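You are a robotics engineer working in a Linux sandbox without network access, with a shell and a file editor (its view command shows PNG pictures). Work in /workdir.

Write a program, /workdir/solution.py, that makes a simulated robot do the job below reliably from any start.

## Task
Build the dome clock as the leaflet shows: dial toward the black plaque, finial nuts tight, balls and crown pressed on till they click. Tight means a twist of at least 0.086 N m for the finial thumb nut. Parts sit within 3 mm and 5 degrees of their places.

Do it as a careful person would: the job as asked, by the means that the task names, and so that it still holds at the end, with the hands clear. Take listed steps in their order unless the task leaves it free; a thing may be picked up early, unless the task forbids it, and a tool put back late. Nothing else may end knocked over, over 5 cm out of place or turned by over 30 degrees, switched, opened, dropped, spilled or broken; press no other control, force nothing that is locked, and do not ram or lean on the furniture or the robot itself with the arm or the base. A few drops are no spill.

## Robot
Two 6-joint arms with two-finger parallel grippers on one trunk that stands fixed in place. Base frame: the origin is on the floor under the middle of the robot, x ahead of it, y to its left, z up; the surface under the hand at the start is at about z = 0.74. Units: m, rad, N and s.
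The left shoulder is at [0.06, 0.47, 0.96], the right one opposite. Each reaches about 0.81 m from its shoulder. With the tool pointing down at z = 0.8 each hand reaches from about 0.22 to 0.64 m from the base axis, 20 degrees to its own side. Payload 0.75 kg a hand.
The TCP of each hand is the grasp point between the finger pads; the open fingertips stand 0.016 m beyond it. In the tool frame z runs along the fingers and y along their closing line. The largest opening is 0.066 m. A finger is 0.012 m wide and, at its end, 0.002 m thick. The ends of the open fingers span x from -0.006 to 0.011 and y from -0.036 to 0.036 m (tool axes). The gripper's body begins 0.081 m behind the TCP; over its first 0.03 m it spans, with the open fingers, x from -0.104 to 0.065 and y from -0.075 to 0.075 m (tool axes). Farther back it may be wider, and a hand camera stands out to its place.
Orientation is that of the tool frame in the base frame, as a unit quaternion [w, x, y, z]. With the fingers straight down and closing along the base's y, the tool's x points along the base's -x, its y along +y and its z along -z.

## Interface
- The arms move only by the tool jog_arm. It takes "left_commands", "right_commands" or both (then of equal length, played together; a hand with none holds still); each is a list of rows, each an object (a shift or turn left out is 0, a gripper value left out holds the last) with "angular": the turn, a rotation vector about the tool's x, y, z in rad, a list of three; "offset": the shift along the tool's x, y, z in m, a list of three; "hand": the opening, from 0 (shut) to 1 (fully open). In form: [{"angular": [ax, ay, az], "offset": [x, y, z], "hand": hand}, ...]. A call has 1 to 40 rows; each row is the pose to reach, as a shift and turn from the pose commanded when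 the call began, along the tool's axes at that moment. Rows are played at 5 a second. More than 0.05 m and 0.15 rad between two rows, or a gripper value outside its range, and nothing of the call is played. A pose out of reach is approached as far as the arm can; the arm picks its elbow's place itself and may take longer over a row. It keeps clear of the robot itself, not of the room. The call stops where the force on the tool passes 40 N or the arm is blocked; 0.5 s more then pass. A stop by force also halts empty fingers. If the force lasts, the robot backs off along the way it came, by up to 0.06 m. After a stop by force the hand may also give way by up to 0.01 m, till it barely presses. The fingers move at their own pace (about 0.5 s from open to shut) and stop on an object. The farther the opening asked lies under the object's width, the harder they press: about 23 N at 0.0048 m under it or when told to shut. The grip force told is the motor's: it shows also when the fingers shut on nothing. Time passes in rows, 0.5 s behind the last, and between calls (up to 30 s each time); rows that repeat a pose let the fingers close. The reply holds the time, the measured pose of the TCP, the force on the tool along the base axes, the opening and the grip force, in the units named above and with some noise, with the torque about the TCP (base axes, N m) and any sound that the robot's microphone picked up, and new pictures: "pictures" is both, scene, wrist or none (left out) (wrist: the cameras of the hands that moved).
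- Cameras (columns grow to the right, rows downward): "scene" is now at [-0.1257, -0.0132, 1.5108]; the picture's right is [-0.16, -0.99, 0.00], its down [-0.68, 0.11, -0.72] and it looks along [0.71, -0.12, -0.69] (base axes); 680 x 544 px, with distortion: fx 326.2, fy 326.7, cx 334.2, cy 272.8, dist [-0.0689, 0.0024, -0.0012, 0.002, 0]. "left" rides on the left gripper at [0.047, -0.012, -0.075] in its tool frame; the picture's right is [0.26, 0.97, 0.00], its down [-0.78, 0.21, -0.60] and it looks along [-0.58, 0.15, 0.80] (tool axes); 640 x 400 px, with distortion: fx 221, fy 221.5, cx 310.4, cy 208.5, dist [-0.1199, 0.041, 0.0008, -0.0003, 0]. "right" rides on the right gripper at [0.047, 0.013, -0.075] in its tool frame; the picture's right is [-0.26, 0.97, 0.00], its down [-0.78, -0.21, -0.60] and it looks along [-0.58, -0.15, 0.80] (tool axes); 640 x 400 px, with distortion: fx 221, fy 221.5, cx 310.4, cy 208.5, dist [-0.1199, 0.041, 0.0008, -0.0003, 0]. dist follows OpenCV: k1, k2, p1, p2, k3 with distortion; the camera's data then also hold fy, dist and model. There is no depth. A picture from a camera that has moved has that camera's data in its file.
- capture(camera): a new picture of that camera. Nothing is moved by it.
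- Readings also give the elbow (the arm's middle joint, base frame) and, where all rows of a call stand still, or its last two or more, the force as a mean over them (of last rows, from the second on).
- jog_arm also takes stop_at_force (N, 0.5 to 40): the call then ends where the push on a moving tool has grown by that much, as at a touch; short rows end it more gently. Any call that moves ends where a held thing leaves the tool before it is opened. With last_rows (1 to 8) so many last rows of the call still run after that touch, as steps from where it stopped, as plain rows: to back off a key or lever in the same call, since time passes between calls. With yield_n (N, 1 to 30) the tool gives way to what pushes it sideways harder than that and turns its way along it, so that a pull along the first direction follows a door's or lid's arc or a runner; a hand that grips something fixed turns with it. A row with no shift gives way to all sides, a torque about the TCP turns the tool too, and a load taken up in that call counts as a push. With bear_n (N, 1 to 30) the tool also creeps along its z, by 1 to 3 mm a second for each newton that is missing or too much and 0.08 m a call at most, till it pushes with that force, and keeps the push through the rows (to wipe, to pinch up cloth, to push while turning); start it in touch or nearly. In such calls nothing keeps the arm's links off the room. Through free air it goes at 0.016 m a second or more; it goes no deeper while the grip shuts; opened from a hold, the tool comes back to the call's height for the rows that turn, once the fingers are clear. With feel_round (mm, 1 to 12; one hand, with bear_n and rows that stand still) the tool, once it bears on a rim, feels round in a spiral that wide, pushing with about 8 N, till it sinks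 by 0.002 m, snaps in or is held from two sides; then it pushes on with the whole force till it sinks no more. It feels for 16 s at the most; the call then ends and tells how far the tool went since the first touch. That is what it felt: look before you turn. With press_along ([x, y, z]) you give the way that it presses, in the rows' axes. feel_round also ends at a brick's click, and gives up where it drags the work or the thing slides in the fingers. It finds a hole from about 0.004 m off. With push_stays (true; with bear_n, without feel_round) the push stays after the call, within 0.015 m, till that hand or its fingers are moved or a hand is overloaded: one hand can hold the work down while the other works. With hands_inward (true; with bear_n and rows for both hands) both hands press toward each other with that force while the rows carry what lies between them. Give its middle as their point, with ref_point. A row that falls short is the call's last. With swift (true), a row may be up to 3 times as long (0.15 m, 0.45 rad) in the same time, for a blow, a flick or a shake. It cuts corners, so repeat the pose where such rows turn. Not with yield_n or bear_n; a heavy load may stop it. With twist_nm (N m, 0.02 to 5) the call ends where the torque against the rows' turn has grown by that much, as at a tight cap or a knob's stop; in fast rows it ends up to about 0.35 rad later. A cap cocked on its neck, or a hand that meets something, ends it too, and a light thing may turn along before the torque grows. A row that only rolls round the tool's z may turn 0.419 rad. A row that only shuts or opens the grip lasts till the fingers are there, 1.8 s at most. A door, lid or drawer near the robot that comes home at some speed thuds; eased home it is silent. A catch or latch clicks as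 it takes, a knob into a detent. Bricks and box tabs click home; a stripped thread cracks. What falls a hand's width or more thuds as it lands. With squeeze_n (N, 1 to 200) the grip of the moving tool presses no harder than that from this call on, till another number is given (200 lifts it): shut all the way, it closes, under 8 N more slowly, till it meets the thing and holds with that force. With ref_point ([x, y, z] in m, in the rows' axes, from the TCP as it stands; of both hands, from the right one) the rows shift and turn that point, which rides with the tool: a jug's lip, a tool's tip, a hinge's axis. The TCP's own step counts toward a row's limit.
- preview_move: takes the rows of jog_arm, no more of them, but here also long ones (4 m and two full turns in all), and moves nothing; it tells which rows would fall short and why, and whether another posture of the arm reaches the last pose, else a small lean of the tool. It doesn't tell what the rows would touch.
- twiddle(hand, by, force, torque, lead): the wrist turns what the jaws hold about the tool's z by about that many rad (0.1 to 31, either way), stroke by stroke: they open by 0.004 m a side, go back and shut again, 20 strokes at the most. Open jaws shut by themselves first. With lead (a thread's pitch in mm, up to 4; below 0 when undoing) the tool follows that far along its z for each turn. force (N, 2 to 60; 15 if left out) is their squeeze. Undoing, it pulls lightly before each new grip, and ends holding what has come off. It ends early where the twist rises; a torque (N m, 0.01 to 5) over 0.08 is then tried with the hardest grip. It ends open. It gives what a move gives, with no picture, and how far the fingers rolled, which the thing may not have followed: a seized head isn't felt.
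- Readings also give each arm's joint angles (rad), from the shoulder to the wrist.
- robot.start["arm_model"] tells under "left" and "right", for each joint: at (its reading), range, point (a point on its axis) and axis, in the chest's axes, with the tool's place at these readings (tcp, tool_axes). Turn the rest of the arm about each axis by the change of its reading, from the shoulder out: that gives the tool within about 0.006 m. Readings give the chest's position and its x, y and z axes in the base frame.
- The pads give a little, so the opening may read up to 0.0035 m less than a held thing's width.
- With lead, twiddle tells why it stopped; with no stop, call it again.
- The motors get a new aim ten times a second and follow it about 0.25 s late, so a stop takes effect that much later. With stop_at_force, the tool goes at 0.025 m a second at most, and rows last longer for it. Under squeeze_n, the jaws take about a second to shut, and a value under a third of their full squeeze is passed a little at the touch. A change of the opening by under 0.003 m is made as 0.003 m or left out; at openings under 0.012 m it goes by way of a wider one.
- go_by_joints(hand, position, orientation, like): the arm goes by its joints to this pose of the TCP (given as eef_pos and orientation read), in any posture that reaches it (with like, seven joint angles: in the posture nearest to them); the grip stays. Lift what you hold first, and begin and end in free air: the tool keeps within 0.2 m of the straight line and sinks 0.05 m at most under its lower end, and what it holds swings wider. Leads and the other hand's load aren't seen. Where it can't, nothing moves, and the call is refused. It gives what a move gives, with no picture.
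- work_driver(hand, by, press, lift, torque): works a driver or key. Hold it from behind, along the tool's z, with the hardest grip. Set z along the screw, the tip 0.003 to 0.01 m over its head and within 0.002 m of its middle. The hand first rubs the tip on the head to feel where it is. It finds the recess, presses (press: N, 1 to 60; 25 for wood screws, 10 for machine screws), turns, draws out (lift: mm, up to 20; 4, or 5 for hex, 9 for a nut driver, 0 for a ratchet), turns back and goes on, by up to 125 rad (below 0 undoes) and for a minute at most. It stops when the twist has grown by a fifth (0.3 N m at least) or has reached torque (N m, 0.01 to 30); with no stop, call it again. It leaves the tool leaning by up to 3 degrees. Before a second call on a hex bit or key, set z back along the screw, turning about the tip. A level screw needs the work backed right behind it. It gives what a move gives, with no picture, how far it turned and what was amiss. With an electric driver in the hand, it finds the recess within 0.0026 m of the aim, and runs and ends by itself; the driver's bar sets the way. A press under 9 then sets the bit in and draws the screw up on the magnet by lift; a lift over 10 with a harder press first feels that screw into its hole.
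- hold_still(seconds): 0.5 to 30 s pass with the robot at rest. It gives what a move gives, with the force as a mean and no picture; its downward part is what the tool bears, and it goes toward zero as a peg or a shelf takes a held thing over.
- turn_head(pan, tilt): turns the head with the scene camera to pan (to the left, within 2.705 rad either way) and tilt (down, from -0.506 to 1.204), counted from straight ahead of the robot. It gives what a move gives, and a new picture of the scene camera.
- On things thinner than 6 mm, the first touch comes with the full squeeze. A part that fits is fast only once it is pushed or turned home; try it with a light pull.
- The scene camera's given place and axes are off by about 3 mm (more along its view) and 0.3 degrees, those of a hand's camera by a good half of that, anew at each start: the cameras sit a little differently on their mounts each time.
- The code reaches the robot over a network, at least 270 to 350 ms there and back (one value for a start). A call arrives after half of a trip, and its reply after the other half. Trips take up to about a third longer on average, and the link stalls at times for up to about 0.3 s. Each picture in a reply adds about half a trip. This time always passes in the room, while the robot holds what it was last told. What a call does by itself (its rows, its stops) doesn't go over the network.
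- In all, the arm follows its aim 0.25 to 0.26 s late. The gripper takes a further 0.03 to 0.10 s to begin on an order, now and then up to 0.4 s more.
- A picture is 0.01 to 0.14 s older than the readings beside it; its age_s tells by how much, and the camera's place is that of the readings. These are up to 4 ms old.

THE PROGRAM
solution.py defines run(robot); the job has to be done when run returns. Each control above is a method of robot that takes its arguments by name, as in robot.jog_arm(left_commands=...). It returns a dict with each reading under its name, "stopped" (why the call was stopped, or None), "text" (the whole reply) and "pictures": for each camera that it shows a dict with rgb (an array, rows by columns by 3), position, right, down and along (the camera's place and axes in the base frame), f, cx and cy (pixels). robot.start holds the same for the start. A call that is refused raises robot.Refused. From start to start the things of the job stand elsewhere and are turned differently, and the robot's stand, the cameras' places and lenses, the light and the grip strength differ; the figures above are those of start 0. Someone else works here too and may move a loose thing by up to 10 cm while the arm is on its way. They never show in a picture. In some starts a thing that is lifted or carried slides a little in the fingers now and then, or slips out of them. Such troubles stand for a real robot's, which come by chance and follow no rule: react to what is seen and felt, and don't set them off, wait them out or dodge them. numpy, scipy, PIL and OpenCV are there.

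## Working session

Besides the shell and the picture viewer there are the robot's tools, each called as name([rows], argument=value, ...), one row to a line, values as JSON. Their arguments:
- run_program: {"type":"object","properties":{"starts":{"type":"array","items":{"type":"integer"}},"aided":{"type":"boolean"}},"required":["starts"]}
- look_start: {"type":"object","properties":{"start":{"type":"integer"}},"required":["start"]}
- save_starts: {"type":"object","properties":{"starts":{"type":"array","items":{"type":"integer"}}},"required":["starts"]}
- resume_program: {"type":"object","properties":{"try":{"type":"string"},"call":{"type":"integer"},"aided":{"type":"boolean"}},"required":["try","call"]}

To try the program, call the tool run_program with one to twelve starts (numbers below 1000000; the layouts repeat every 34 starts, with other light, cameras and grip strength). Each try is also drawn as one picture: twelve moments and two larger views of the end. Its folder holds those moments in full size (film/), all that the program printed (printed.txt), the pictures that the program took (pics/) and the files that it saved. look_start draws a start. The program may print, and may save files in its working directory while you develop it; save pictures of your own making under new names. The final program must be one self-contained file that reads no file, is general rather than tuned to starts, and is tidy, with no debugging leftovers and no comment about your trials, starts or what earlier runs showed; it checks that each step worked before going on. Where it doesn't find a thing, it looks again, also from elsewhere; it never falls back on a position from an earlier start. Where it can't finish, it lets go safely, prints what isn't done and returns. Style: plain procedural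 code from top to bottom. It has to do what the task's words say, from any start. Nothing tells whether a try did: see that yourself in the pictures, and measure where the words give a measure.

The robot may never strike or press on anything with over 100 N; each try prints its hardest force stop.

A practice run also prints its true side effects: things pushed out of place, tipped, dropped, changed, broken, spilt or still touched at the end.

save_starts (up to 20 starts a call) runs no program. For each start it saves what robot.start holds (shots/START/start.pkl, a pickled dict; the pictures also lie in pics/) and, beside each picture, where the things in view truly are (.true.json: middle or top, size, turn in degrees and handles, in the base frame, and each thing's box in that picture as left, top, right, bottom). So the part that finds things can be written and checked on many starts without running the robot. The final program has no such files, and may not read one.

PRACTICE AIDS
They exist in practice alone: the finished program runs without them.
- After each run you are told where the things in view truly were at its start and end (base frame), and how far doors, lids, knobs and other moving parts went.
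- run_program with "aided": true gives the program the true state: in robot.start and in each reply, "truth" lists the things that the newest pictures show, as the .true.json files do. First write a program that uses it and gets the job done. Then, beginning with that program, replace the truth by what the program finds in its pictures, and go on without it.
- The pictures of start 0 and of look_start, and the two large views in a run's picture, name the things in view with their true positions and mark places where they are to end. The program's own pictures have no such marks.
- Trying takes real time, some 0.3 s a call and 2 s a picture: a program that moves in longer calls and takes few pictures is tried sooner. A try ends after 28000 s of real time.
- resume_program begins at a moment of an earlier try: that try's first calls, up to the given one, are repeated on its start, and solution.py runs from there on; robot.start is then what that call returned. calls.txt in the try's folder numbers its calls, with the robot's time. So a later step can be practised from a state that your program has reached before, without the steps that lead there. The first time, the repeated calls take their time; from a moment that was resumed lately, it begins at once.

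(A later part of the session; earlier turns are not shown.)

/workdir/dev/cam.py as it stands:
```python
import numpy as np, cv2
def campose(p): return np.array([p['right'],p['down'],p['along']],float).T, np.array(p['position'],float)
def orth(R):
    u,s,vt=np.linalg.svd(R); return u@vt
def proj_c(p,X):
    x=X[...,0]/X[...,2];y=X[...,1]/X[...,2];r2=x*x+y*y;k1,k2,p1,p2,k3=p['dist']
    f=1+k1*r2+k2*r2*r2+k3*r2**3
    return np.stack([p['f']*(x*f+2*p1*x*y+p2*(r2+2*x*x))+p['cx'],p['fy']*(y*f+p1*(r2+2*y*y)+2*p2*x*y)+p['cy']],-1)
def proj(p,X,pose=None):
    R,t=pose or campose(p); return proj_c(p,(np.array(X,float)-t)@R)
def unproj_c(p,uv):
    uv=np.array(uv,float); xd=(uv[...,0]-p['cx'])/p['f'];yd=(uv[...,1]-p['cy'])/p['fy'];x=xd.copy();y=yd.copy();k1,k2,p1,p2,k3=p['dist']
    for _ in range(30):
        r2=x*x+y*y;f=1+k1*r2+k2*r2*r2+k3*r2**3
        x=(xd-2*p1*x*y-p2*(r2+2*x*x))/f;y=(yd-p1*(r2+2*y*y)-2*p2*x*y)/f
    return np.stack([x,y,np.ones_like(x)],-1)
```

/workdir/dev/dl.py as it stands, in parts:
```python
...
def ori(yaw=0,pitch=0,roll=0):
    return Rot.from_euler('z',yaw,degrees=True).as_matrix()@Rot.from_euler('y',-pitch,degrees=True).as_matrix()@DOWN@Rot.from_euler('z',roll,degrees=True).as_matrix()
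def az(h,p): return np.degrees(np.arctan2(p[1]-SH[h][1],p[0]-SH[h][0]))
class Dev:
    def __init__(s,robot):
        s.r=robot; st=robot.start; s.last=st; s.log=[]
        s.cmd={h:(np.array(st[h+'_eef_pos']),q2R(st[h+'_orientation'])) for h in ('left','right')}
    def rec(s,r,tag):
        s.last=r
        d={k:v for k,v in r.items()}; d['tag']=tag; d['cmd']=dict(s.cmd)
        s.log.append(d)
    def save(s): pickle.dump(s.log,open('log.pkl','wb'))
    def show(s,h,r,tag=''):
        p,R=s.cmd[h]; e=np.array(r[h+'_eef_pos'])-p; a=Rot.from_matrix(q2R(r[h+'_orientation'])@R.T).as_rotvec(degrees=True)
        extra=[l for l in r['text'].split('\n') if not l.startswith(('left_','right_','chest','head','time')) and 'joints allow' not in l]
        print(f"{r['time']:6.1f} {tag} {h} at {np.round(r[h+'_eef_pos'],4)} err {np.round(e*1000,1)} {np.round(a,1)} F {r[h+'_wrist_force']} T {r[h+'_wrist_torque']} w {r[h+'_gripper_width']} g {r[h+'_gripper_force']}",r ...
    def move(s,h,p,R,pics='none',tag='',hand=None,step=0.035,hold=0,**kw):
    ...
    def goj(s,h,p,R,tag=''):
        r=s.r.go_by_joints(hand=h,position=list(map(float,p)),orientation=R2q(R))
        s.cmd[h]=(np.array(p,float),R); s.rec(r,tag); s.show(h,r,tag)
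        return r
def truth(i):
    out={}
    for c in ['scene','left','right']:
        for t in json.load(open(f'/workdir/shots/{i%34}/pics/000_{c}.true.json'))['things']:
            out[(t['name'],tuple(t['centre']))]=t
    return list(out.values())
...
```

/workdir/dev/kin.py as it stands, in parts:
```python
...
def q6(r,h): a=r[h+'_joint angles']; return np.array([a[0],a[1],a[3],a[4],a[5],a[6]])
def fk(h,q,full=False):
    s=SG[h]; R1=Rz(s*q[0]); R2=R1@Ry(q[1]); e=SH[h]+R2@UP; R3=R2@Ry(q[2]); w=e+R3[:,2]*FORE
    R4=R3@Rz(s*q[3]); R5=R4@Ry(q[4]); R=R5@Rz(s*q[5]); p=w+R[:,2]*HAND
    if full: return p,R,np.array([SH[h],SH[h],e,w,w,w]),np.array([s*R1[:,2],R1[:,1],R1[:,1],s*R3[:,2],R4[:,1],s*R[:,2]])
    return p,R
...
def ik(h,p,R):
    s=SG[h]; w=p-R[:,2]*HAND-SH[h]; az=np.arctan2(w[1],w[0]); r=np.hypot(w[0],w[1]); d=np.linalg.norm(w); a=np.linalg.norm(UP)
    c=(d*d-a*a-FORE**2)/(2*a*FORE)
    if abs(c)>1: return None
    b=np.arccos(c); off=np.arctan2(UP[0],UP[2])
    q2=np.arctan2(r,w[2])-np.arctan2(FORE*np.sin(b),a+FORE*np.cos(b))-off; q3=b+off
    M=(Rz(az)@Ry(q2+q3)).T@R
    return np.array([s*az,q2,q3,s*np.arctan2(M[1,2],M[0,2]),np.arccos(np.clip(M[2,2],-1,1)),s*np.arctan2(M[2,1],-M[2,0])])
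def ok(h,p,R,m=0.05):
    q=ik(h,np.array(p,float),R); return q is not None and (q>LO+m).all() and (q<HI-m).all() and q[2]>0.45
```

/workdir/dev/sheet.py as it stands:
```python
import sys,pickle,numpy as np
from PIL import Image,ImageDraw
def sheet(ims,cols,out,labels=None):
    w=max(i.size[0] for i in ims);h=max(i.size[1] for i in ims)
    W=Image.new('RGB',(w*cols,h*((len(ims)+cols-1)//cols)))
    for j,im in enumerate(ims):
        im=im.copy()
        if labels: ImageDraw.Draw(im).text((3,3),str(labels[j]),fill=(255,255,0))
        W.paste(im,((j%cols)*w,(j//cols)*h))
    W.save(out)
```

```bash
cd /workdir
sed -i 's/        print(f"{r\[/        print(f"{r[/' dev/dl.py
python3 - <<'E'
s=open('/workdir/dev/dl.py').read()
s=s.replace("print(f\"{r['time']","s.out(f\"{r['time']").replace("    def save(s):","    def out(s,*a): print(*a,file=s.f,flush=True)\n    def save(s):").replace("s.log=[]","s.log=[]; s.f=open('log.txt','w')")
open('/workdir/dev/dl.py','w').write(s)
E
cat > solution.py <<'E'
import sys; sys.path.insert(0,'/workdir/dev')
from dl import *
import kin
def run(robot):
    D=Dev(robot); T=truth(12)
    D.goj('right',[0.285,-0.14,1.02],ori(56,52))
    for roll,hand in ((0,1),(0,0.3),(45,1),(90,1),(135,1),(-20,1),(-60,1),(-70,0)):
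        D.move('left',[0.37,0.01,0.97],ori(-56,0,roll),hand=hand,hold=2)
        D.rec(robot.capture(camera='right'),'grip')
    D.move('left',[0.25,0.35,1.0],ori(-30,0),hand=0)
    D.move('left',[0.23,0.25,0.9],ori(-50,0),hand=0)
    def views(h,c,tag,specs):
        c=np.array(c); a=az(h,c)
        first=True
        for (dy,pitch,back,up) in specs:
            R=ori(a+dy,pitch); p=c-R[:,2]*back+[0,0,up]
            if not kin.ok(h,p,R): D.out('skip',tag,dy,pitch); continue
            if first: D.goj(h,[p[0],p[1],0.95],R); first=False
            D.move(h,p,R,'wrist',tag,hold=1)
        D.move(h,[p[0],p[1],0.95],R)
    views('right',[0.31,-0.24,0.749],'block',[(0,0,0.04,0),(0,15,0.05,0)])
    views('right',[0.493,-0.102,0.748],'nut',[(0,0,0.03,0),(-80,0,0.03,0),(0,0,0.03,0),(80,0,0.03,0)])
    views('right',[0.478,-0.171,0.776],'mov',[(0,0,0.06,0),(20,25,0.06,0),(20,50,0.06,0),(0,0,0.06,0),(-70,0,0.06,0),(-130,0,0.06,0),(0,0,0.06,0),(110,0,0.06,0),(160,0,0.06,0)])
    views('right',[0.633,-0.269,0.95],'dome',[(0,50,0.10,0.0),(0,55,0.13,-0.06)])
    D.goj('right',[0.22,-0.45,1.1],ori(0,0))
    h='left'
    D.move(h,[0.27,0.13,0.9],ori(-56,0)); D.move(h,[0.27,0.13,0.78],ori(-56,0),hold=1)
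    for z in (0.77,0.76,0.755,0.75,0.745,0.74,0.73,0.72,0.71,0.70,0.69,0.72,0.75,0.78):
        D.move(h,[0.27,0.13,z],ori(-56,0),hold=2,tag='press',pics='wrist')
    D.move(h,[0.27,0.13,0.74],ori(-56,0),tag='stop',stop_at_force=4)
    D.move(h,[0.27,0.13,0.77],ori(-56,0),tag='up30',hold=2)
    D.goj(h,[0.27,0.13,0.77],ori(-56,0))
    D.move(h,[0.27,0.13,0.77],ori(-56,0),tag='bear',bear_n=10,hold=14)
    D.rec(robot.hold_still(seconds=1),'hold'); D.show(h,D.last,'hold')
    D.move(h,[0.27,0.13,0.82],ori(-56,0),tag='up50',hold=2)
    D.save()
E
```

```text
(no output)
```

run_program(starts=[12], aided=true)

```text
start 12: the program ran to its end; ended at 137 s after 66 calls; force stops 3, the hardest at 51 N; side effects: none; picture: runs/006_start12/film.png
truly, at the start (base frame, m): clock base middle [0.392, 0.031, 0.796], turned 172.0 degrees; pendulum middle [0.521, 0.209, 0.772], turned 101.0 degrees; clock pillar middle [0.387, 0.372, 0.783], turned -98.0 degrees; clock pillar middle [0.38, 0.317, 0.783], turned -98.0 degrees; clock platform middle [0.44, 0.33, 0.766], turned -98.0 degrees; clock movement middle [0.478, -0.171, 0.776], turned 145.0 degrees; glass dome middle [0.633, -0.269, 0.851], turned -78.0 degrees; pendulum ball middle [0.43, 0.474, 0.749], turned 40.0 degrees; pendulum ball middle [0.258, 0.04, 0.749], turned -6.0 degrees; pendulum ball middle [0.346, 0.463, 0.749], turned 121.0 degrees; pendulum ball middle [0.566, 0.276, 0.749], turned -46.0 degrees; finial thumb nut middle [0.537, -0.074, 0.748], turned 97.0 degrees; finial thumb nut middle [0.493, -0.102, 0.748], turned 136.0 degrees; clock crown middle [0.237, -0.023, 0.748], turned 57.0 degrees; clock parts board middle [0.376, 0.288, 0.751], turned -98.0 degrees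; crown block middle [0.31, -0.24, 0.749], turned -90.0 degrees
truly, at the end (base frame, m): clock base middle [0.392, 0.031, 0.796], turned 172.0 degrees; pendulum middle [0.521, 0.209, 0.772], turned 101.0 degrees; clock pillar middle [0.387, 0.372, 0.783], turned -98.0 degrees; clock pillar middle [0.38, 0.317, 0.783], turned -98.0 degrees; clock platform middle [0.44, 0.33, 0.766], turned -98.0 degrees; clock movement middle [0.467, -0.175, 0.776], turned 155.0 degrees; glass dome middle [0.633, -0.269, 0.851], turned -78.0 degrees; pendulum ball middle [0.43, 0.474, 0.749], turned 40.0 degrees; pendulum ball middle [0.258, 0.04, 0.749], turned -6.0 degrees; pendulum ball middle [0.346, 0.463, 0.749], turned 121.0 degrees; pendulum ball middle [0.566, 0.276, 0.749], turned -46.0 degrees; finial thumb nut middle [0.537, -0.074, 0.748], turned 97.0 degrees; finial thumb nut middle [0.493, -0.102, 0.748], turned 136.0 degrees; clock crown middle [0.237, -0.023, 0.748], turned 57.0 degrees; clock parts board middle [0.376, 0.288, 0.751], turned -98.0 degrees; crown block middle [0.31, -0.24, 0.749], turned -90.0 degrees
```

```bash
cd /workdir; grep -n -i -E 'skip|stop|reach' runs/006_start12/log.txt | cut -c1-260| head -8; tail -22 runs/006_start12/log.txt | cut -c1-300; python3 - <<'E'
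import sys; sys.path.insert(0,'dev')
from sheet import *
L=pickle.load(open('runs/006_start12/log.pkl','rb'))
ims=[];lab=[]
for i,r in enumerate(L):
    for c,p in r.get('pictures',{}).items():
        if r['tag']=='grip': ims.append(Image.fromarray(p['rgb']).rotate(180).crop((140,60,500,360)));lab.append(f"{i} {r['tag']}")
sheet(ims,4,'tmp/a.png',lab)
ims=[];lab=[]
for i,r in enumerate(L):
    for c,p in r.get('pictures',{}).items():
        if r['tag'] in('block','nut','mov','dome'):
            im=Image.fromarray(p['rgb'])
            if r['tag']=='dome': im=im.crop((120,0,520,400)).resize((320,320))
            else:
                s={'mov':80,'block':64,'nut':40}[r['tag']]; cy=140; im=im.crop((305-s,cy-s,305+s,cy+s)).resize((320,320),Image.BICUBIC)
            ims.append(im);lab.append(f"{i} {r['tag']}")
sheet(ims,6,'tmp/b.png',lab)
E
```

```text
35:skip dome 0 55
46: 112.7 press left at [0.2759 0.1309 0.7573] err [ 5.9  0.9 27.3] [-0.2 -0.8  0.3] F [-0.2, 1.1, 0.1] T [0.01, -0.02, -0.03] w 0.0 g 0.1 stopped in row 2 (left hand): the force on the tool passed its limit at 51 N (the readings are from after the stop); the 
47: 114.3 press left at [0.2763 0.1301 0.7572] err [ 6.3  0.1 37.2] [-0.4 -1.   0.3] F [-3.3, 7.6, 19.8] T [0.29, 0.23, -0.03] w 0.0 g 0.1 None ['stops so far: 1, the hardest at 51 N']
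48: 115.9 press left at [0.2762 0.1301 0.7572] err [ 6.2  0.1 47.2] [-0.2 -0.9  0.3] F [-1.4, 0.3, 4.7] T [-0.01, 0.02, 0.02] w 0.0 g 0.0 stopped in row 3 (left hand): the force on the tool passed its limit at 41 N (the readings are from after the stop); the c
49: 117.6 press left at [0.2763 0.13   0.7571] err [ 6.3  0.  57.1] [-0.4 -1.   0.3] F [-3.5, 7.5, 21.3] T [0.34, 0.23, 0.01] w 0.0 g 0.0 None ['stops so far: 2, the hardest at 51 N']
50: 119.1 press left at [0.2762 0.1301 0.7572] err [ 6.2  0.1 67.2] [-0.2 -0.9  0.3] F [-0.8, 1.0, 5.5] T [0.0, 0.06, 0.02] w 0.0 g 0.0 stopped in row 3 (left hand): the force on the tool passed its limit at 42 N (the readings are from after the stop); the com
51: 120.8 press left at [0.2745 0.1333 0.7798] err [ 4.5  3.3 59.8] [ 0.5 -0.5  0.5] F [0.0, -0.2, -2.5] T [-0.01, -0.04, -0.02] w 0.0 g 0.0 None ['stops so far: 3, the hardest at 51 N']
52: 122.4 press left at [0.2737 0.1351 0.8085] err [ 3.7  5.1 58.5] [ 0.7 -0.4  0.5] F [0.3, 0.7, -1.1] T [-0.02, -0.06, -0.01] w 0.0 g 0.1 None ['stops so far: 3, the hardest at 51 N']
  99.8  left at [0.2717 0.1352 0.8995] err [ 1.7  5.2 -0.5] [ 0.3 -0.7  0.7] F [-1.9, 2.9, -1.3] T [-0.03, -0.03, 0.05] w 0.0 g 25.4 None []
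 101.7  left at [0.2744 0.1284 0.7842] err [ 4.4 -1.6  4.2] [-0.4 -0.8  0.3] F [0.2, -1.5, 1.9] T [0.01, 0.03, 0.04] w 0.0 g 25.5 None []
 103.1 press left at [0.2746 0.1284 0.7737] err [ 4.6 -1.6  3.7] [-0.4 -0.8  0.3] F [0.0, 0.0, 1.1] T [0.01, 0.06, 0.07] w 0.0 g 25.1 None []
 104.8 press left at [0.2744 0.1286 0.7641] err [ 4.4 -1.4  4.1] [-0.4 -0.8  0.2] F [0.1, -0.3, 1.0] T [0.02, 0.1, 0.0] w 0.0 g 25.7 None []
 106.4 press left at [0.274  0.1296 0.7577] err [ 4.  -0.4  2.7] [-0.2 -0.8  0.2] F [-0.4, 0.4, 1.7] T [0.03, 0.03, 0.01] w 0.0 g 25.7 None []
 108.0 press left at [0.2741 0.1296 0.7571] err [ 4.1 -0.4  7.1] [-0.2 -0.8  0.2] F [-2.5, 3.8, 13.0] T [0.23, 0.14, 0.02] w 0.0 g 24.5 None []
 109.7 press left at [0.2742 0.1295 0.757 ] err [ 4.2 -0.5 12. ] [-0.2 -0.8  0.1] F [-5.0, 7.3, 24.8] T [0.34, 0.28, 0.02] w 0.0 g 24.8 None []
 111.3 press left at [0.2743 0.1295 0.757 ] err [ 4.3 -0.5 17. ] [-0.2 -0.8  0.1] F [-6.8, 12.6, 35.6] T [0.49, 0.37, 0.02] w 0.0 g 25.8 None []
 112.7 press left at [0.2759 0.1309 0.7573] err [ 5.9  0.9 27.3] [-0.2 -0.8  0.3] F [-0.2, 1.1, 0.1] T [0.01, -0.02, -0.03] w 0.0 g 0.1 stopped in row 2 (left hand): the force on the tool passed its limit at 51 N (the readings are from after the stop); the commanded pose is now the measured one ['st
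 114.3 press left at [0.2763 0.1301 0.7572] err [ 6.3  0.1 37.2] [-0.4 -1.   0.3] F [-3.3, 7.6, 19.8] T [0.29, 0.23, -0.03] w 0.0 g 0.1 None ['stops so far: 1, the hardest at 51 N']
 115.9 press left at [0.2762 0.1301 0.7572] err [ 6.2  0.1 47.2] [-0.2 -0.9  0.3] F [-1.4, 0.3, 4.7] T [-0.01, 0.02, 0.02] w 0.0 g 0.0 stopped in row 3 (left hand): the force on the tool passed its limit at 41 N (the readings are from after the stop); the commanded pose is now the measured one ['sto
 117.6 press left at [0.2763 0.13   0.7571] err [ 6.3  0.  57.1] [-0.4 -1.   0.3] F [-3.5, 7.5, 21.3] T [0.34, 0.23, 0.01] w 0.0 g 0.0 None ['stops so far: 2, the hardest at 51 N']
 119.1 press left at [0.2762 0.1301 0.7572] err [ 6.2  0.1 67.2] [-0.2 -0.9  0.3] F [-0.8, 1.0, 5.5] T [0.0, 0.06, 0.02] w 0.0 g 0.0 stopped in row 3 (left hand): the force on the tool passed its limit at 42 N (the readings are from after the stop); the commanded pose is now the measured one ['stops
 120.8 press left at [0.2745 0.1333 0.7798] err [ 4.5  3.3 59.8] [ 0.5 -0.5  0.5] F [0.0, -0.2, -2.5] T [-0.01, -0.04, -0.02] w 0.0 g 0.0 None ['stops so far: 3, the hardest at 51 N']
 122.4 press left at [0.2737 0.1351 0.8085] err [ 3.7  5.1 58.5] [ 0.7 -0.4  0.5] F [0.3, 0.7, -1.1] T [-0.02, -0.06, -0.01] w 0.0 g 0.1 None ['stops so far: 3, the hardest at 51 N']
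 124.0 press left at [0.2736 0.1348 0.8383] err [ 3.6  4.8 58.3] [ 0.7 -0.4  0.6] F [0.6, 0.9, -2.2] T [-0.03, -0.05, -0.01] w 0.0 g 0.1 None ['stops so far: 3, the hardest at 51 N']
 126.7 stop left at [0.2774 0.1284 0.8113] err [ 7.4 -1.6 71.3] [-0.8 -1.3  0.5] F [1.1, -0.4, 2.4] T [0.07, 0.04, 0.02] w 0.0 g 0.2 None ['stops so far: 3, the hardest at 51 N']
 128.1 up30 left at [0.273  0.1354 0.8285] err [ 3.   5.4 58.5] [ 0.8 -0.3  0.6] F [-0.9, 0.9, -1.7] T [-0.02, -0.07, 0.01] w 0.0 g 0.0 None ['stops so far: 3, the hardest at 51 N']
 129.4  left at [0.2709 0.1333 0.7677] err [ 0.9  3.3 -2.3] [0.5 0.2 0.6] F [0.0, 1.2, 1.0] T [0.01, -0.02, 0.03] w 0.0 g 0.0 None ['stops so far: 3, the hardest at 51 N']
 133.2 bear left at [0.2698 0.1336 0.7569] err [ -0.2   3.6 -13.1] [0.6 0.4 0.6] F [-2.5, 5.1, 15.4] T [0.12, 0.05, 0.06] w 0.0 g 0.2 None ['stops so far: 3, the hardest at 51 N']
 135.1 hold left at [0.2698 0.1336 0.7569] err [ -0.2   3.6 -13.1] [0.6 0.4 0.6] F [-2.8, 5.1, 14.8] T [0.17, 0.1, 0.02] w 0.0 g 0.0 None ['stops so far: 3, the hardest at 51 N']
 136.7 up50 left at [0.2666 0.1388 0.7927] err [ -3.4   8.8 -27.3] [2.  1.3 0.6] F [-0.5, -0.4, -2.3] T [-0.03, -0.09, 0.0] w 0.0 g 0.0 None ['stops so far: 3, the hardest at 51 N']
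```

View /workdir/tmp/a.png

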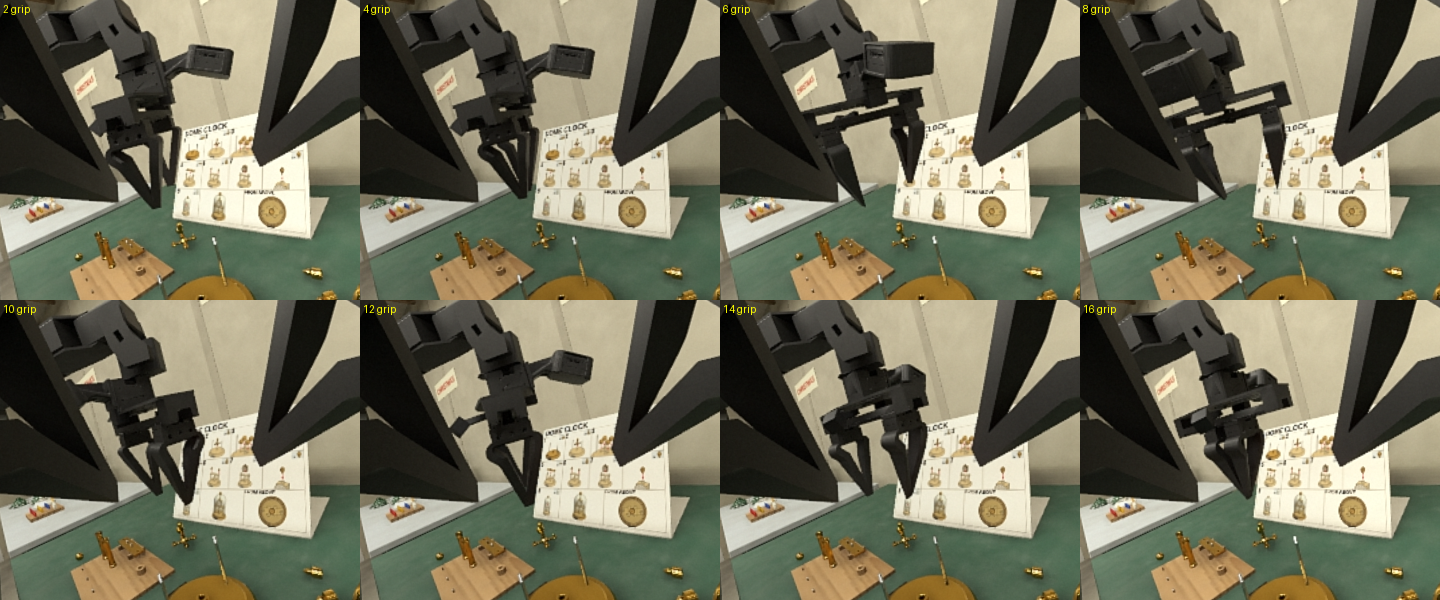

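View /workdir/tmp/b.png

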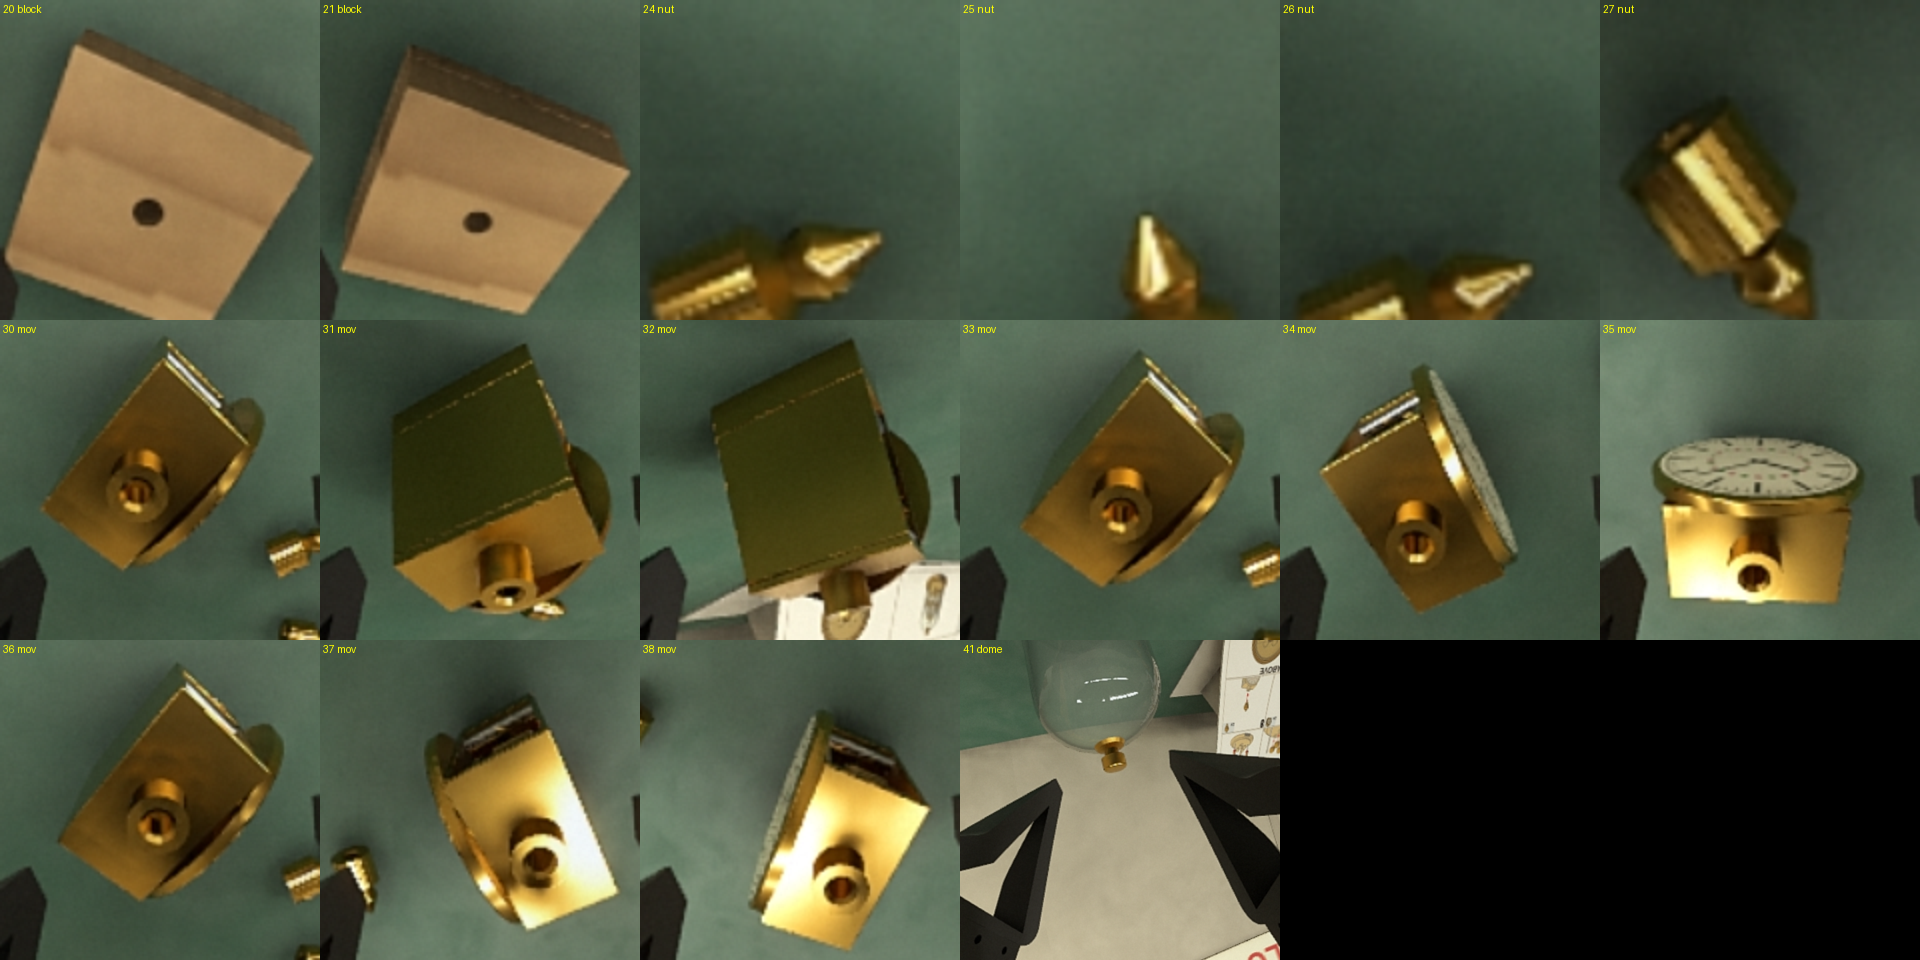

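```bash
cd /workdir
cat > solution.py <<'E'
import sys; sys.path.insert(0,'/workdir/dev')
from dl import *
import kin
def run(robot):
    D=Dev(robot); h='left'
    D.goj('right',[0.22,-0.45,1.1],ori(0,0))
    p=np.array([0.28,0.0,0.93]); R=ori(-65,0)
    D.goj(h,p,R); q=kin.ik(h,p,R)
    for s in [1]*12+[-1]*16+[1]*16+[0]*3:
        q=q+s*0.002*np.array([1,1,-1,1,1,1]); D.move(h,*kin.fk(h,q),tag='step')
    for k in range(3):
        D.move(h,p+[0,0,0.03],R,tag='up')
        for z in (0.01,0,-0.005,-0.01,-0.015,-0.02,-0.025): D.move(h,p+[0,0,z],R,tag='down',hold=k)
    D.rec(robot.hold_still(seconds=5),'hold')
    D.rec(robot.hold_still(seconds=5),'hold')
    D.save()
E
```

```text
(no output)
```

run_program(starts=[1])

```text
start 1: the program ran to its end; ended at 96 s after 75 calls; force stops 0; side effects: none; picture: runs/007_start1/film.png
truly, at the start (base frame, m): clock base middle [0.501, -0.049, 0.796], turned -168.0 degrees; pendulum middle [0.336, -0.001, 0.772], turned -47.0 degrees; clock pillar middle [0.501, 0.318, 0.783], turned -93.0 degrees; clock pillar middle [0.497, 0.262, 0.783], turned -93.0 degrees; clock platform middle [0.556, 0.28, 0.766], turned -93.0 degrees; clock movement middle [0.344, -0.17, 0.776], turned 43.0 degrees; glass dome middle [0.541, -0.409, 0.851], turned 131.0 degrees; pendulum ball middle [0.366, 0.313, 0.749], turned -112.0 degrees; pendulum ball middle [0.238, 0.099, 0.749], turned 43.0 degrees; pendulum ball middle [0.295, 0.172, 0.749], turned 121.0 degrees; pendulum ball middle [0.279, 0.386, 0.749], turned 13.0 degrees; finial thumb nut middle [0.307, -0.234, 0.748], turned 159.0 degrees; finial thumb nut middle [0.456, -0.23, 0.748], turned 128.0 degrees; clock crown middle [0.398, -0.315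, 0.748], turned 7.0 degrees; clock parts board middle [0.496, 0.233, 0.751], turned -93.0 degrees; crown block middle [0.31, -0.29, 0.749], turned -90.0 degrees
truly, at the end (base frame, m): clock base middle [0.501, -0.049, 0.796], turned -168.0 degrees; pendulum middle [0.336, -0.001, 0.772], turned -47.0 degrees; clock pillar middle [0.501, 0.318, 0.783], turned -93.0 degrees; clock pillar middle [0.497, 0.262, 0.783], turned -93.0 degrees; clock platform middle [0.556, 0.28, 0.766], turned -93.0 degrees; clock movement middle [0.344, -0.17, 0.776], turned 43.0 degrees; glass dome middle [0.541, -0.409, 0.851], turned 131.0 degrees; pendulum ball middle [0.366, 0.313, 0.749], turned -112.0 degrees; pendulum ball middle [0.238, 0.099, 0.749], turned 43.0 degrees; pendulum ball middle [0.295, 0.172, 0.749], turned 121.0 degrees; pendulum ball middle [0.279, 0.386, 0.749], turned 13.0 degrees; finial thumb nut middle [0.307, -0.234, 0.748], turned 159.0 degrees; finial thumb nut middle [0.456, -0.23, 0.748], turned 128.0 degrees; clock crown middle [0.398, -0.315, 0.748], turned 7.0 degrees; crown block middle [0.31, -0.29, 0.749], turned -90.0 degrees; clock parts board middle [0.496, 0.233, 0.751], turned -93.0 degrees
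```

```bash
cd /workdir; python3 - <<'E'
import sys,glob; sys.path.insert(0,'dev')
from kin import *; from dl import *; from cam import *
np.set_printoptions(suppress=True,linewidth=200,precision=1)
L=pickle.load(open(sorted(glob.glob('runs/*'))[-1]+'/log.pkl','rb'))
h='left';q0=q6(L[1],h)
for r in L[1:]:
    q=q6(r,h); p,R=fk(h,q); Rm=q2R(r[h+'_orientation']); qc=ik(h,*r['cmd'][h]); qe=ik(h,np.array(r[h+'_eef_pos']),Rm)
    print(r['time'],r['tag'],((q-q0)*1000).round(0).astype(int),'lag',((qc-q)*1000).round(0).astype(int),'err',(r[h+'_eef_pos']-r['cmd'][h][0])*1000,'fk-eef',(p-r[h+'_eef_pos'])*1000)
E
```

```text
3.4  [0 0 0 0 0 0] lag [  2 -10 -16   0  -1  -3] err [-0.9  4.8 -9.1] fk-eef [-0.  -0.4 -0.6]
4.5 step [ 0  0 -2  0  0  0] lag [  4  -8 -16   2   1  -1] err [ 0.5  5.  -8.9] fk-eef [ 0.1 -0.4  0.1]
5.5 step [ 2  2 -2  0  0  0] lag [  4  -8 -18   4   3   1] err [ 1.3  5.2 -8.5] fk-eef [-0.4 -0.4 -0.8]
6.6 step [ 2  9 -9  5  7  0] lag [  6 -13 -13   1  -2   3] err [ 1.1  5.2 -9.6] fk-eef [ 0.2 -0.2 -0.8]
7.7 step [  3   9 -10   5   8   0] lag [  7 -11 -14   3  -1   5] err [ 2.3  5.6 -9. ] fk-eef [-0.1 -0.2 -0.6]
8.7 step [  5  11 -10   5   8   3] lag [  7 -11 -16   5   1   4] err [ 1.9  5.3 -9.2] fk-eef [ 0.6  0.3 -1.1]
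9.8 step [  9  11 -10   5   8   7] lag [  5  -9 -18   7   3   2] err [ 1.7  5.1 -8.7] fk-eef [ 0.3  0.3 -1.2]
10.9 step [  9  18 -19  12  17   7] lag [  7 -14 -11   2  -4   4] err [ 1.9  5.1 -9.7] fk-eef [ 0.1  0.1 -0.6]
11.9 step [ 10  19 -23  12  19   8] lag [  8 -13  -9   4  -4   5] err [ 2.3  5.3 -9.1] fk-eef [ 0.8 -0.2 -0.1]
13.0 step [ 16  21 -23  12  19  12] lag [  4 -13 -11   6  -2   3] err [ 1.9  4.9 -9.2] fk-eef [-0.4 -0.4 -0.6]
14.1 step [ 19  21 -23  12  17  15] lag [  3 -11 -13   8   2   2] err [ 1.4  4.4 -8.7] fk-eef [ 0.2 -0.2 -0.7]
15.1 step [ 19  30 -37  19  31  15] lag [  5 -18  -1   3 -10   4] err [ 1.7  4.3 -9. ] fk-eef [ 0.  -0.4 -0.5]
16.2 step [ 21  30 -37  19  28  15] lag [  5 -16  -3   5  -5   6] err [ 2.   3.8 -8.8] fk-eef [ 0.3 -0.3 -0.2]
17.2 step [ 21  30 -37  19  28  17] lag [  3 -18  -1   3  -7   2] err [ 0.5  3.2 -9.4] fk-eef [ 0.5 -0.2 -0.1]
18.3 step [ 21  31 -37  19  28  17] lag [  1 -21   1   1  -9   0] err [-0.8  2.6 -9.8] fk-eef [ 0.5 -0.2 -0.6]
19.4 step [ 21  31 -31  19  15  17] lag [ -1 -23  -3  -1   2  -2] err [ -1.3   1.2 -11.9] fk-eef [ 0.2 -0.4 -0.7]
20.4 step [ 21  31 -31  19  17  17] lag [ -3 -25  -1  -3  -2  -4] err [ -2.7   1.  -12.4] fk-eef [ 0.1 -0.4 -0.7]
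21.5 step [ 19  30 -31  19  17  14] lag [ -3 -26   1  -5  -4  -3] err [ -2.9   0.9 -12.9] fk-eef [-0.  -0.6 -0.1]
22.6 step [ 17  30 -30  17  17  12] lag [ -3 -28   2  -5  -6  -3] err [ -3.3   0.8 -13.5] fk-eef [ 0.3 -0.2 -0.3]
23.7 step [ 14  30 -28  17  14   8] lag [ -2 -30   2  -7  -5  -1] err [ -3.1   0.9 -14.5] fk-eef [ 0.2 -0.4 -0.3]
24.7 step [ 14  30 -21   9   7   8] lag [ -4 -32  -3  -1   0  -3] err [ -2.7   1.2 -17. ] fk-eef [-0.2 -0.3 -0.3]
25.8 step [ 14  30 -19   7   7   8] lag [ -6 -34  -3  -1  -2  -5] err [ -3.9   0.7 -17.4] fk-eef [-0.1  0.2 -1. ]
26.9 step [ 12  30 -19   7   7   8] lag [ -6 -36  -1  -3  -4  -7] err [ -4.3   0.8 -17.7] fk-eef [-0.1 -0.2 -1.1]
27.9 step [  9  30 -19   3   1   5] lag [ -5 -38   1  -1   0  -6] err [ -3.1   0.6 -18.3] fk-eef [ 0.1 -0.7 -1. ]
29.0 step [  7  26 -10   3  -2   5] lag [ -5 -36  -6  -3   1  -8] err [ -4.    1.1 -19.9] fk-eef [-0.  -0.  -0.4]
30.1 step [  3  26 -10   3   0   0] lag [ -3 -38  -4  -5  -3  -5] err [ -3.3   1.9 -20.1] fk-eef [-0.3 -0.2 -0.6]
31.1 step [  2  26 -10  -2   0  -7] lag [ -4 -40  -2  -2  -5   0] err [ -3.7   1.5 -20.6] fk-eef [ 0.2  0.1 -0.6]
32.2 step [ -2  25 -10  -2   0 -12] lag [ -2 -41   0  -4  -7   3] err [ -3.1   1.6 -20.3] fk-eef [ 0.2  0.3 -0.7]
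33.2 step [ -2  25 -10  -5   0 -12] lag [ -4 -43   2  -3  -9   1] err [ -3.4   1.5 -20.4] fk-eef [-0.2  0.  -1.1]
34.3 step [ -2  25 -10  -5   0 -12] lag [ -2 -41   0  -1  -7   3] err [ -2.1   2.1 -19.7] fk-eef [-0.3  0.  -1.3]
35.4 step [ -2  23 -10  -7   0 -12] lag [  0 -37  -2   3  -5   5] err [ -0.8   2.7 -19.1] fk-eef [ 0.1  0.1 -0.5]
36.5 step [ -2  23 -10  -5  -4  -7] lag [  2 -35  -4   3   1   2] err [  0.7   3.  -18.5] fk-eef [-0.1 -0.4 -0.6]
37.5 step [ -2  23 -10  -5  -4  -7] lag [  4 -33  -6   5   3   4] err [  1.8   3.8 -18.3] fk-eef [ 0.1 -0.6 -0.4]
38.6 step [-2 23 -9  2 -2 -7] lag [  6 -31  -9   0   3   6] err [  1.6   3.9 -17.6] fk-eef [ 0.  -0.1 -1. ]
39.7 step [-2 21 -7  2 -2 -5] lag [  8 -27 -13   2   5   6] err [  2.4   4.7 -17.4] fk-eef [ 0.4  0.1 -0.3]
40.7 step [ 3 21 -7  2 -2 -4] lag [  5 -25 -15   4   7   7] err [  1.2   4.5 -16.9] fk-eef [ 0.5 -0.1 -0.4]
41.8 step [  3  21 -10   5  10  -2] lag [  7 -23 -14   3  -3   7] err [  1.4   6.2 -15.1] fk-eef [ 0.4  0.  -0.7]
42.9 step [  7  21 -14   5  10   0] lag [  5 -21 -12   5  -1   7] err [  1.1   5.4 -14.1] fk-eef [ 0.6 -0.4 -0.1]
43.9 step [  9  21 -14   5  10   1] lag [  5 -19 -14   7   1   8] err [  2.1   5.6 -13.5] fk-eef [-0.1 -0.4 -0.3]
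45.0 step [ 10  21 -16   7  14   3] lag [  6 -17 -14   7  -1   8] err [  1.7   5.9 -12.7] fk-eef [ 0.7 -0.2 -0. ]
46.0 step [ 12  21 -17   7  17   5] lag [  6 -15 -15   9  -2   8] err [  2.1   6.1 -11.5] fk-eef [ 0.5  0.1 -0.5]
47.1 step [ 14  21 -21  10  19   7] lag [  6 -13 -13   8  -2   8] err [  2.1   5.7 -10.2] fk-eef [ 0.5 -0.1 -0.1]
48.2 step [ 17  23 -21  14  19   8] lag [  5 -13 -15   6   0   9] err [  1.9   5.6 -10. ] fk-eef [-0.1 -0.3 -1. ]
49.2 step [ 19  23 -21  14  19  12] lag [  5 -11 -17   8   2   7] err [ 1.6  5.4 -9.5] fk-eef [ 0.5  0.1 -1.1]
50.3 step [ 21  25 -24  24  24  12] lag [  5 -11 -16   0  -1   9] err [ 1.   5.3 -9.5] fk-eef [-0.5 -0.2 -0.7]
51.4 step [ 21  26 -26  23  26  12] lag [  5 -12 -14   1  -3   9] err [ 1.   5.3 -9.4] fk-eef [-0.3 -0.2 -0.7]
52.4 step [ 21  26 -28  23  26  12] lag [  5 -12 -12   1  -3   9] err [ 1.   5.1 -9.4] fk-eef [-0.1 -0.4 -0.1]
53.5 step [ 21  26 -28  23  26  14] lag [  5 -12 -12   1  -3   7] err [ 1.   5.  -9.4] fk-eef [-0.1 -0.3 -0.1]
54.8 up [  3  21 -89   0  94   1] lag [ -1 -42  -7   0  -3  -4] err [ -2.4   2.3 -23.5] fk-eef [ 0.8 -0.1 -0.6]
55.8 down [  3  19 -51   0  40   0] lag [ -1 -34  10   0 -11  -3] err [ -1.2   0.4 -14.6] fk-eef [ 0.5 -0.   0.1]
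56.9 down [  3  19 -28   0  10   0] lag [ -1 -29  12   0 -11  -3] err [ -0.9   0.2 -11.3] fk-eef [ 0.3 -0.2 -0.1]
58.0 down [  3  19 -14   0  -6   0] lag [ -1 -26  10   0  -9  -3] err [ -1.1   0.4 -10.2] fk-eef [ 0.4 -0.2 -0.3]
59.0 down [  3  19   4   0 -23   0] lag [ -1 -22   3   0  -7  -3] err [ -1.6   1.5 -10.3] fk-eef [ 0.4 -0.2 -0.5]
60.1 down [  3  19  17   0 -39  -2] lag [ -1 -19   1   0  -5  -1] err [-1.3  1.7 -9. ] fk-eef [ 0.1 -0.3 -0.7]
61.2 down [  3  19  28   0 -54  -2] lag [ -1 -15   0   0  -4  -1] err [-1.4  1.7 -7.7] fk-eef [ 0.2 -0.4 -0.2]
62.2 down [  3  19  38   0 -67  -2] lag [ -1 -11   0   0  -5  -1] err [-1.7  1.7 -5.4] fk-eef [ 0.5 -0.4 -0.5]
63.6 up [  3   7 -65   0  83  -2] lag [ -1 -28 -31   0   8  -1] err [ -3.2   5.1 -23.6] fk-eef [ 0.4 -0.2 -0.3]
64.9 down [  3   7 -35   0  29  -2] lag [ -1 -22  -6   0   0  -1] err [ -1.4   1.9 -12.1] fk-eef [ 0.1 -0.4 -0.9]
66.1 down [  3   5 -14   0   1  -2] lag [ -1 -15  -2   0  -2  -1] err [-1.1  1.3 -8.1] fk-eef [ 0.1 -0.3 -0.1]
67.4 down [  3   7  -2   0 -13  -2] lag [ -1 -14  -2   0  -2  -1] err [-1.3  1.6 -7.2] fk-eef [ 0.2 -0.4 -0.6]
68.7 down [  3  11   7   0 -27  -2] lag [ -1 -14   0   0  -3  -1] err [-1.1  1.2 -6.8] fk-eef [ 0.1 -0.3 -0.8]
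69.9 down [  3  16  14   0 -39  -2] lag [ -1 -16   4   0  -5  -1] err [-1.   0.9 -6.5] fk-eef [ 0.2 -0.3 -0.8]
71.2 down [  3  18  28   0 -54  -2] lag [ -1 -14   0   0  -4  -1] err [-1.1  1.6 -6.4] fk-eef [-0.  -0.4 -1. ]
72.5 down [  3  25  31   0 -65  -2] lag [ -1 -17   7   0  -7  -1] err [-0.6  0.9 -6.7] fk-eef [-0.1 -0.6 -0.2]
73.7 up [  3  14 -82   0  94  -2] lag [ -1 -35 -14   0  -3  -1] err [ -2.    3.8 -21.9] fk-eef [-0.2 -0.3 -0.6]
75.2 down [  3  12 -44   0  38  -2] lag [ -1 -27   3   0  -9  -1] err [ -1.1   1.8 -13.3] fk-eef [-0.1 -0.5  0.4]
76.7 down [  2  12 -16   0   7  -2] lag [  0 -22   0   0  -8  -1] err [ -1.1   2.  -11. ] fk-eef [ 0.1  0.1 -0.2]
78.1 down [ 2 12 -9 -2 -7 -2] lag [  0 -19   5   2  -8  -1] err [-0.7  1.9 -8.3] fk-eef [ 0.5 -0.6 -0.1]
79.6 down [  2  12   7  -2 -23  -2] lag [  0 -15   0   2  -7  -1] err [-1.   2.1 -7.9] fk-eef [ 0.5 -0.1 -0.2]
81.0 down [  2  12  19  -2 -37  -2] lag [  0 -12  -1   2  -7  -1] err [-1.2  2.6 -6.8] fk-eef [ 0.6 -0.3  0.2]
82.5 down [  2  14  28  -2 -53  -2] lag [  0 -10   0   2  -5  -1] err [-0.7  2.  -5.1] fk-eef [ 0.4 -0.4 -0.2]
84.0 down [  2  19  35  -2 -63  -2] lag [  0 -11   3   2  -9  -1] err [-0.6  1.7 -4.9] fk-eef [ 0.2  0.  -0.1]
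89.8 hold [  2  21  37  -2 -65  -2] lag [  0 -13   1   2  -7  -1] err [-0.7  2.5 -6.2] fk-eef [ 0.2 -0.6 -0.4]
95.7 hold [  2  23  38  -2 -65  -4] lag [  0 -15   0   2  -7   1] err [-1.   2.8 -7.2] fk-eef [ 0.4 -0.5 -0.7]
```

```bash
cd /workdir
python3 - <<'E'
import sys; sys.path.insert(0,'dev')
from sheet import *; import cv2
np.set_printoptions(suppress=True,linewidth=200,precision=2)
ims=[]
for i in range(34):
    d=pickle.load(open(f'shots/{i}/start.pkl','rb')); s=f'{i:2d}'
    for c in ('scene','left','right'):
        im=d['pictures'][c]['rgb'].astype(np.float32)
        g=(im[...,1]>im[...,0]*1.1)&(im[...,1]>im[...,2]*1.02)&(im[...,2]>0.5*im[...,1])&(im[...,1]>40)
        t=np.median(im[g],0); n=(im-cv2.GaussianBlur(im,(0,0),1.5))[cv2.erode(g.astype(np.uint8),np.ones((9,9)))>0]
        s+=f" {c[0]} {t.astype(int)} n{np.median(abs(n))*1.48:.1f}"
        if c!='scene': s+=' fing'+str(np.median(im[330:380,20:60].reshape(-1,3),0).astype(int))
    if i%3==0: print(s)
L=pickle.load(open('runs/004_start12/log.pkl','rb'))
for i in (3,12,23,27):
    im=L[i]['pictures']['left']['rgb'].astype(np.float32)
    a=(im[...,2]+3)/(im[...,:2].max(2)+3)
    ims.append(Image.fromarray(np.clip(a*255,0,255).astype(np.uint8)).crop((100,0,540,280)))
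sheet(ims,2,'tmp/a.png')
im=L[16]['pictures']['left']['rgb']; print(im[139,430:442].T); print(im[139,470:482].T); print(im[116:126,455].T)
E
```

```text
 0 s [77 96 77] n2.2 l [105 131 107] n0.8 fing[37 35 29] r [102 124  99] n1.2 fing[47 43 38]
 3 s [75 93 70] n1.4 l [105 126  97] n2.2 fing[41 37 29] r [108 127  95] n0.9 fing[52 47 38]
 6 s [71 95 80] n1.2 l [ 90 120 104] n1.5 fing[29 29 25] r [ 98 125 108] n1.4 fing[51 50 48]
 9 s [67 86 69] n0.8 l [74 91 73] n2.0 fing[25 23 17] r [83 98 77] n0.7 fing[40 36 31]
12 s [78 99 78] n1.3 l [ 89 108  84] n0.8 fing[31 28 21] r [ 98 122  98] n1.0 fing[56 53 47]
15 s [62 76 56] n2.3 l [76 89 68] n0.9 fing[24 21 14] r [ 88 105  83] n0.7 fing[36 33 28]
18 s [66 87 73] n2.3 l [ 87 114  99] n1.0 fing[36 35 30] r [69 90 76] n1.1 fing[42 42 38]
21 s [ 84 104  82] n1.0 l [73 94 78] n1.1 fing[27 26 21] r [ 89 107  85] n1.1 fing[46 42 37]
24 s [66 86 68] n0.9 l [79 97 76] n1.8 fing[31 27 21] r [ 90 108  85] n1.2 fing[30 27 22]
27 s [69 88 71] n1.8 l [ 91 113  92] n1.5 fing[33 31 25] r [ 94 113  89] n1.6 fing[49 45 40]
30 s [72 94 77] n1.6 l [ 92 114  95] n0.8 fing[32 30 24] r [ 89 111  91] n1.6 fing[48 45 41]
33 s [60 74 57] n1.5 l [85 99 76] n1.1 fing[30 26 18] r [49 59 44] n0.8 fing[24 21 17]
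[[55 53 51 51 52 55 59 62 66 72 79 87]
 [68 67 64 61 60 60 60 60 63 65 68 70]
 [51 50 47 41 32 25 21 17 16 16 17 18]]
[[164 145 133 129 123 111  99 103 107 106 105 106]
 [119 103  96  96  97  97  99 113 124 125 124 126]
 [ 41  33  32  36  43  52  64  85  99 100  99 100]]
[[ 92  93  93  83  70  62  59  62  64  66]
 [110 110 109  98  81  68  61  62  64  63]
 [ 89  89  86  72  51  31  19  17  17  16]]
```

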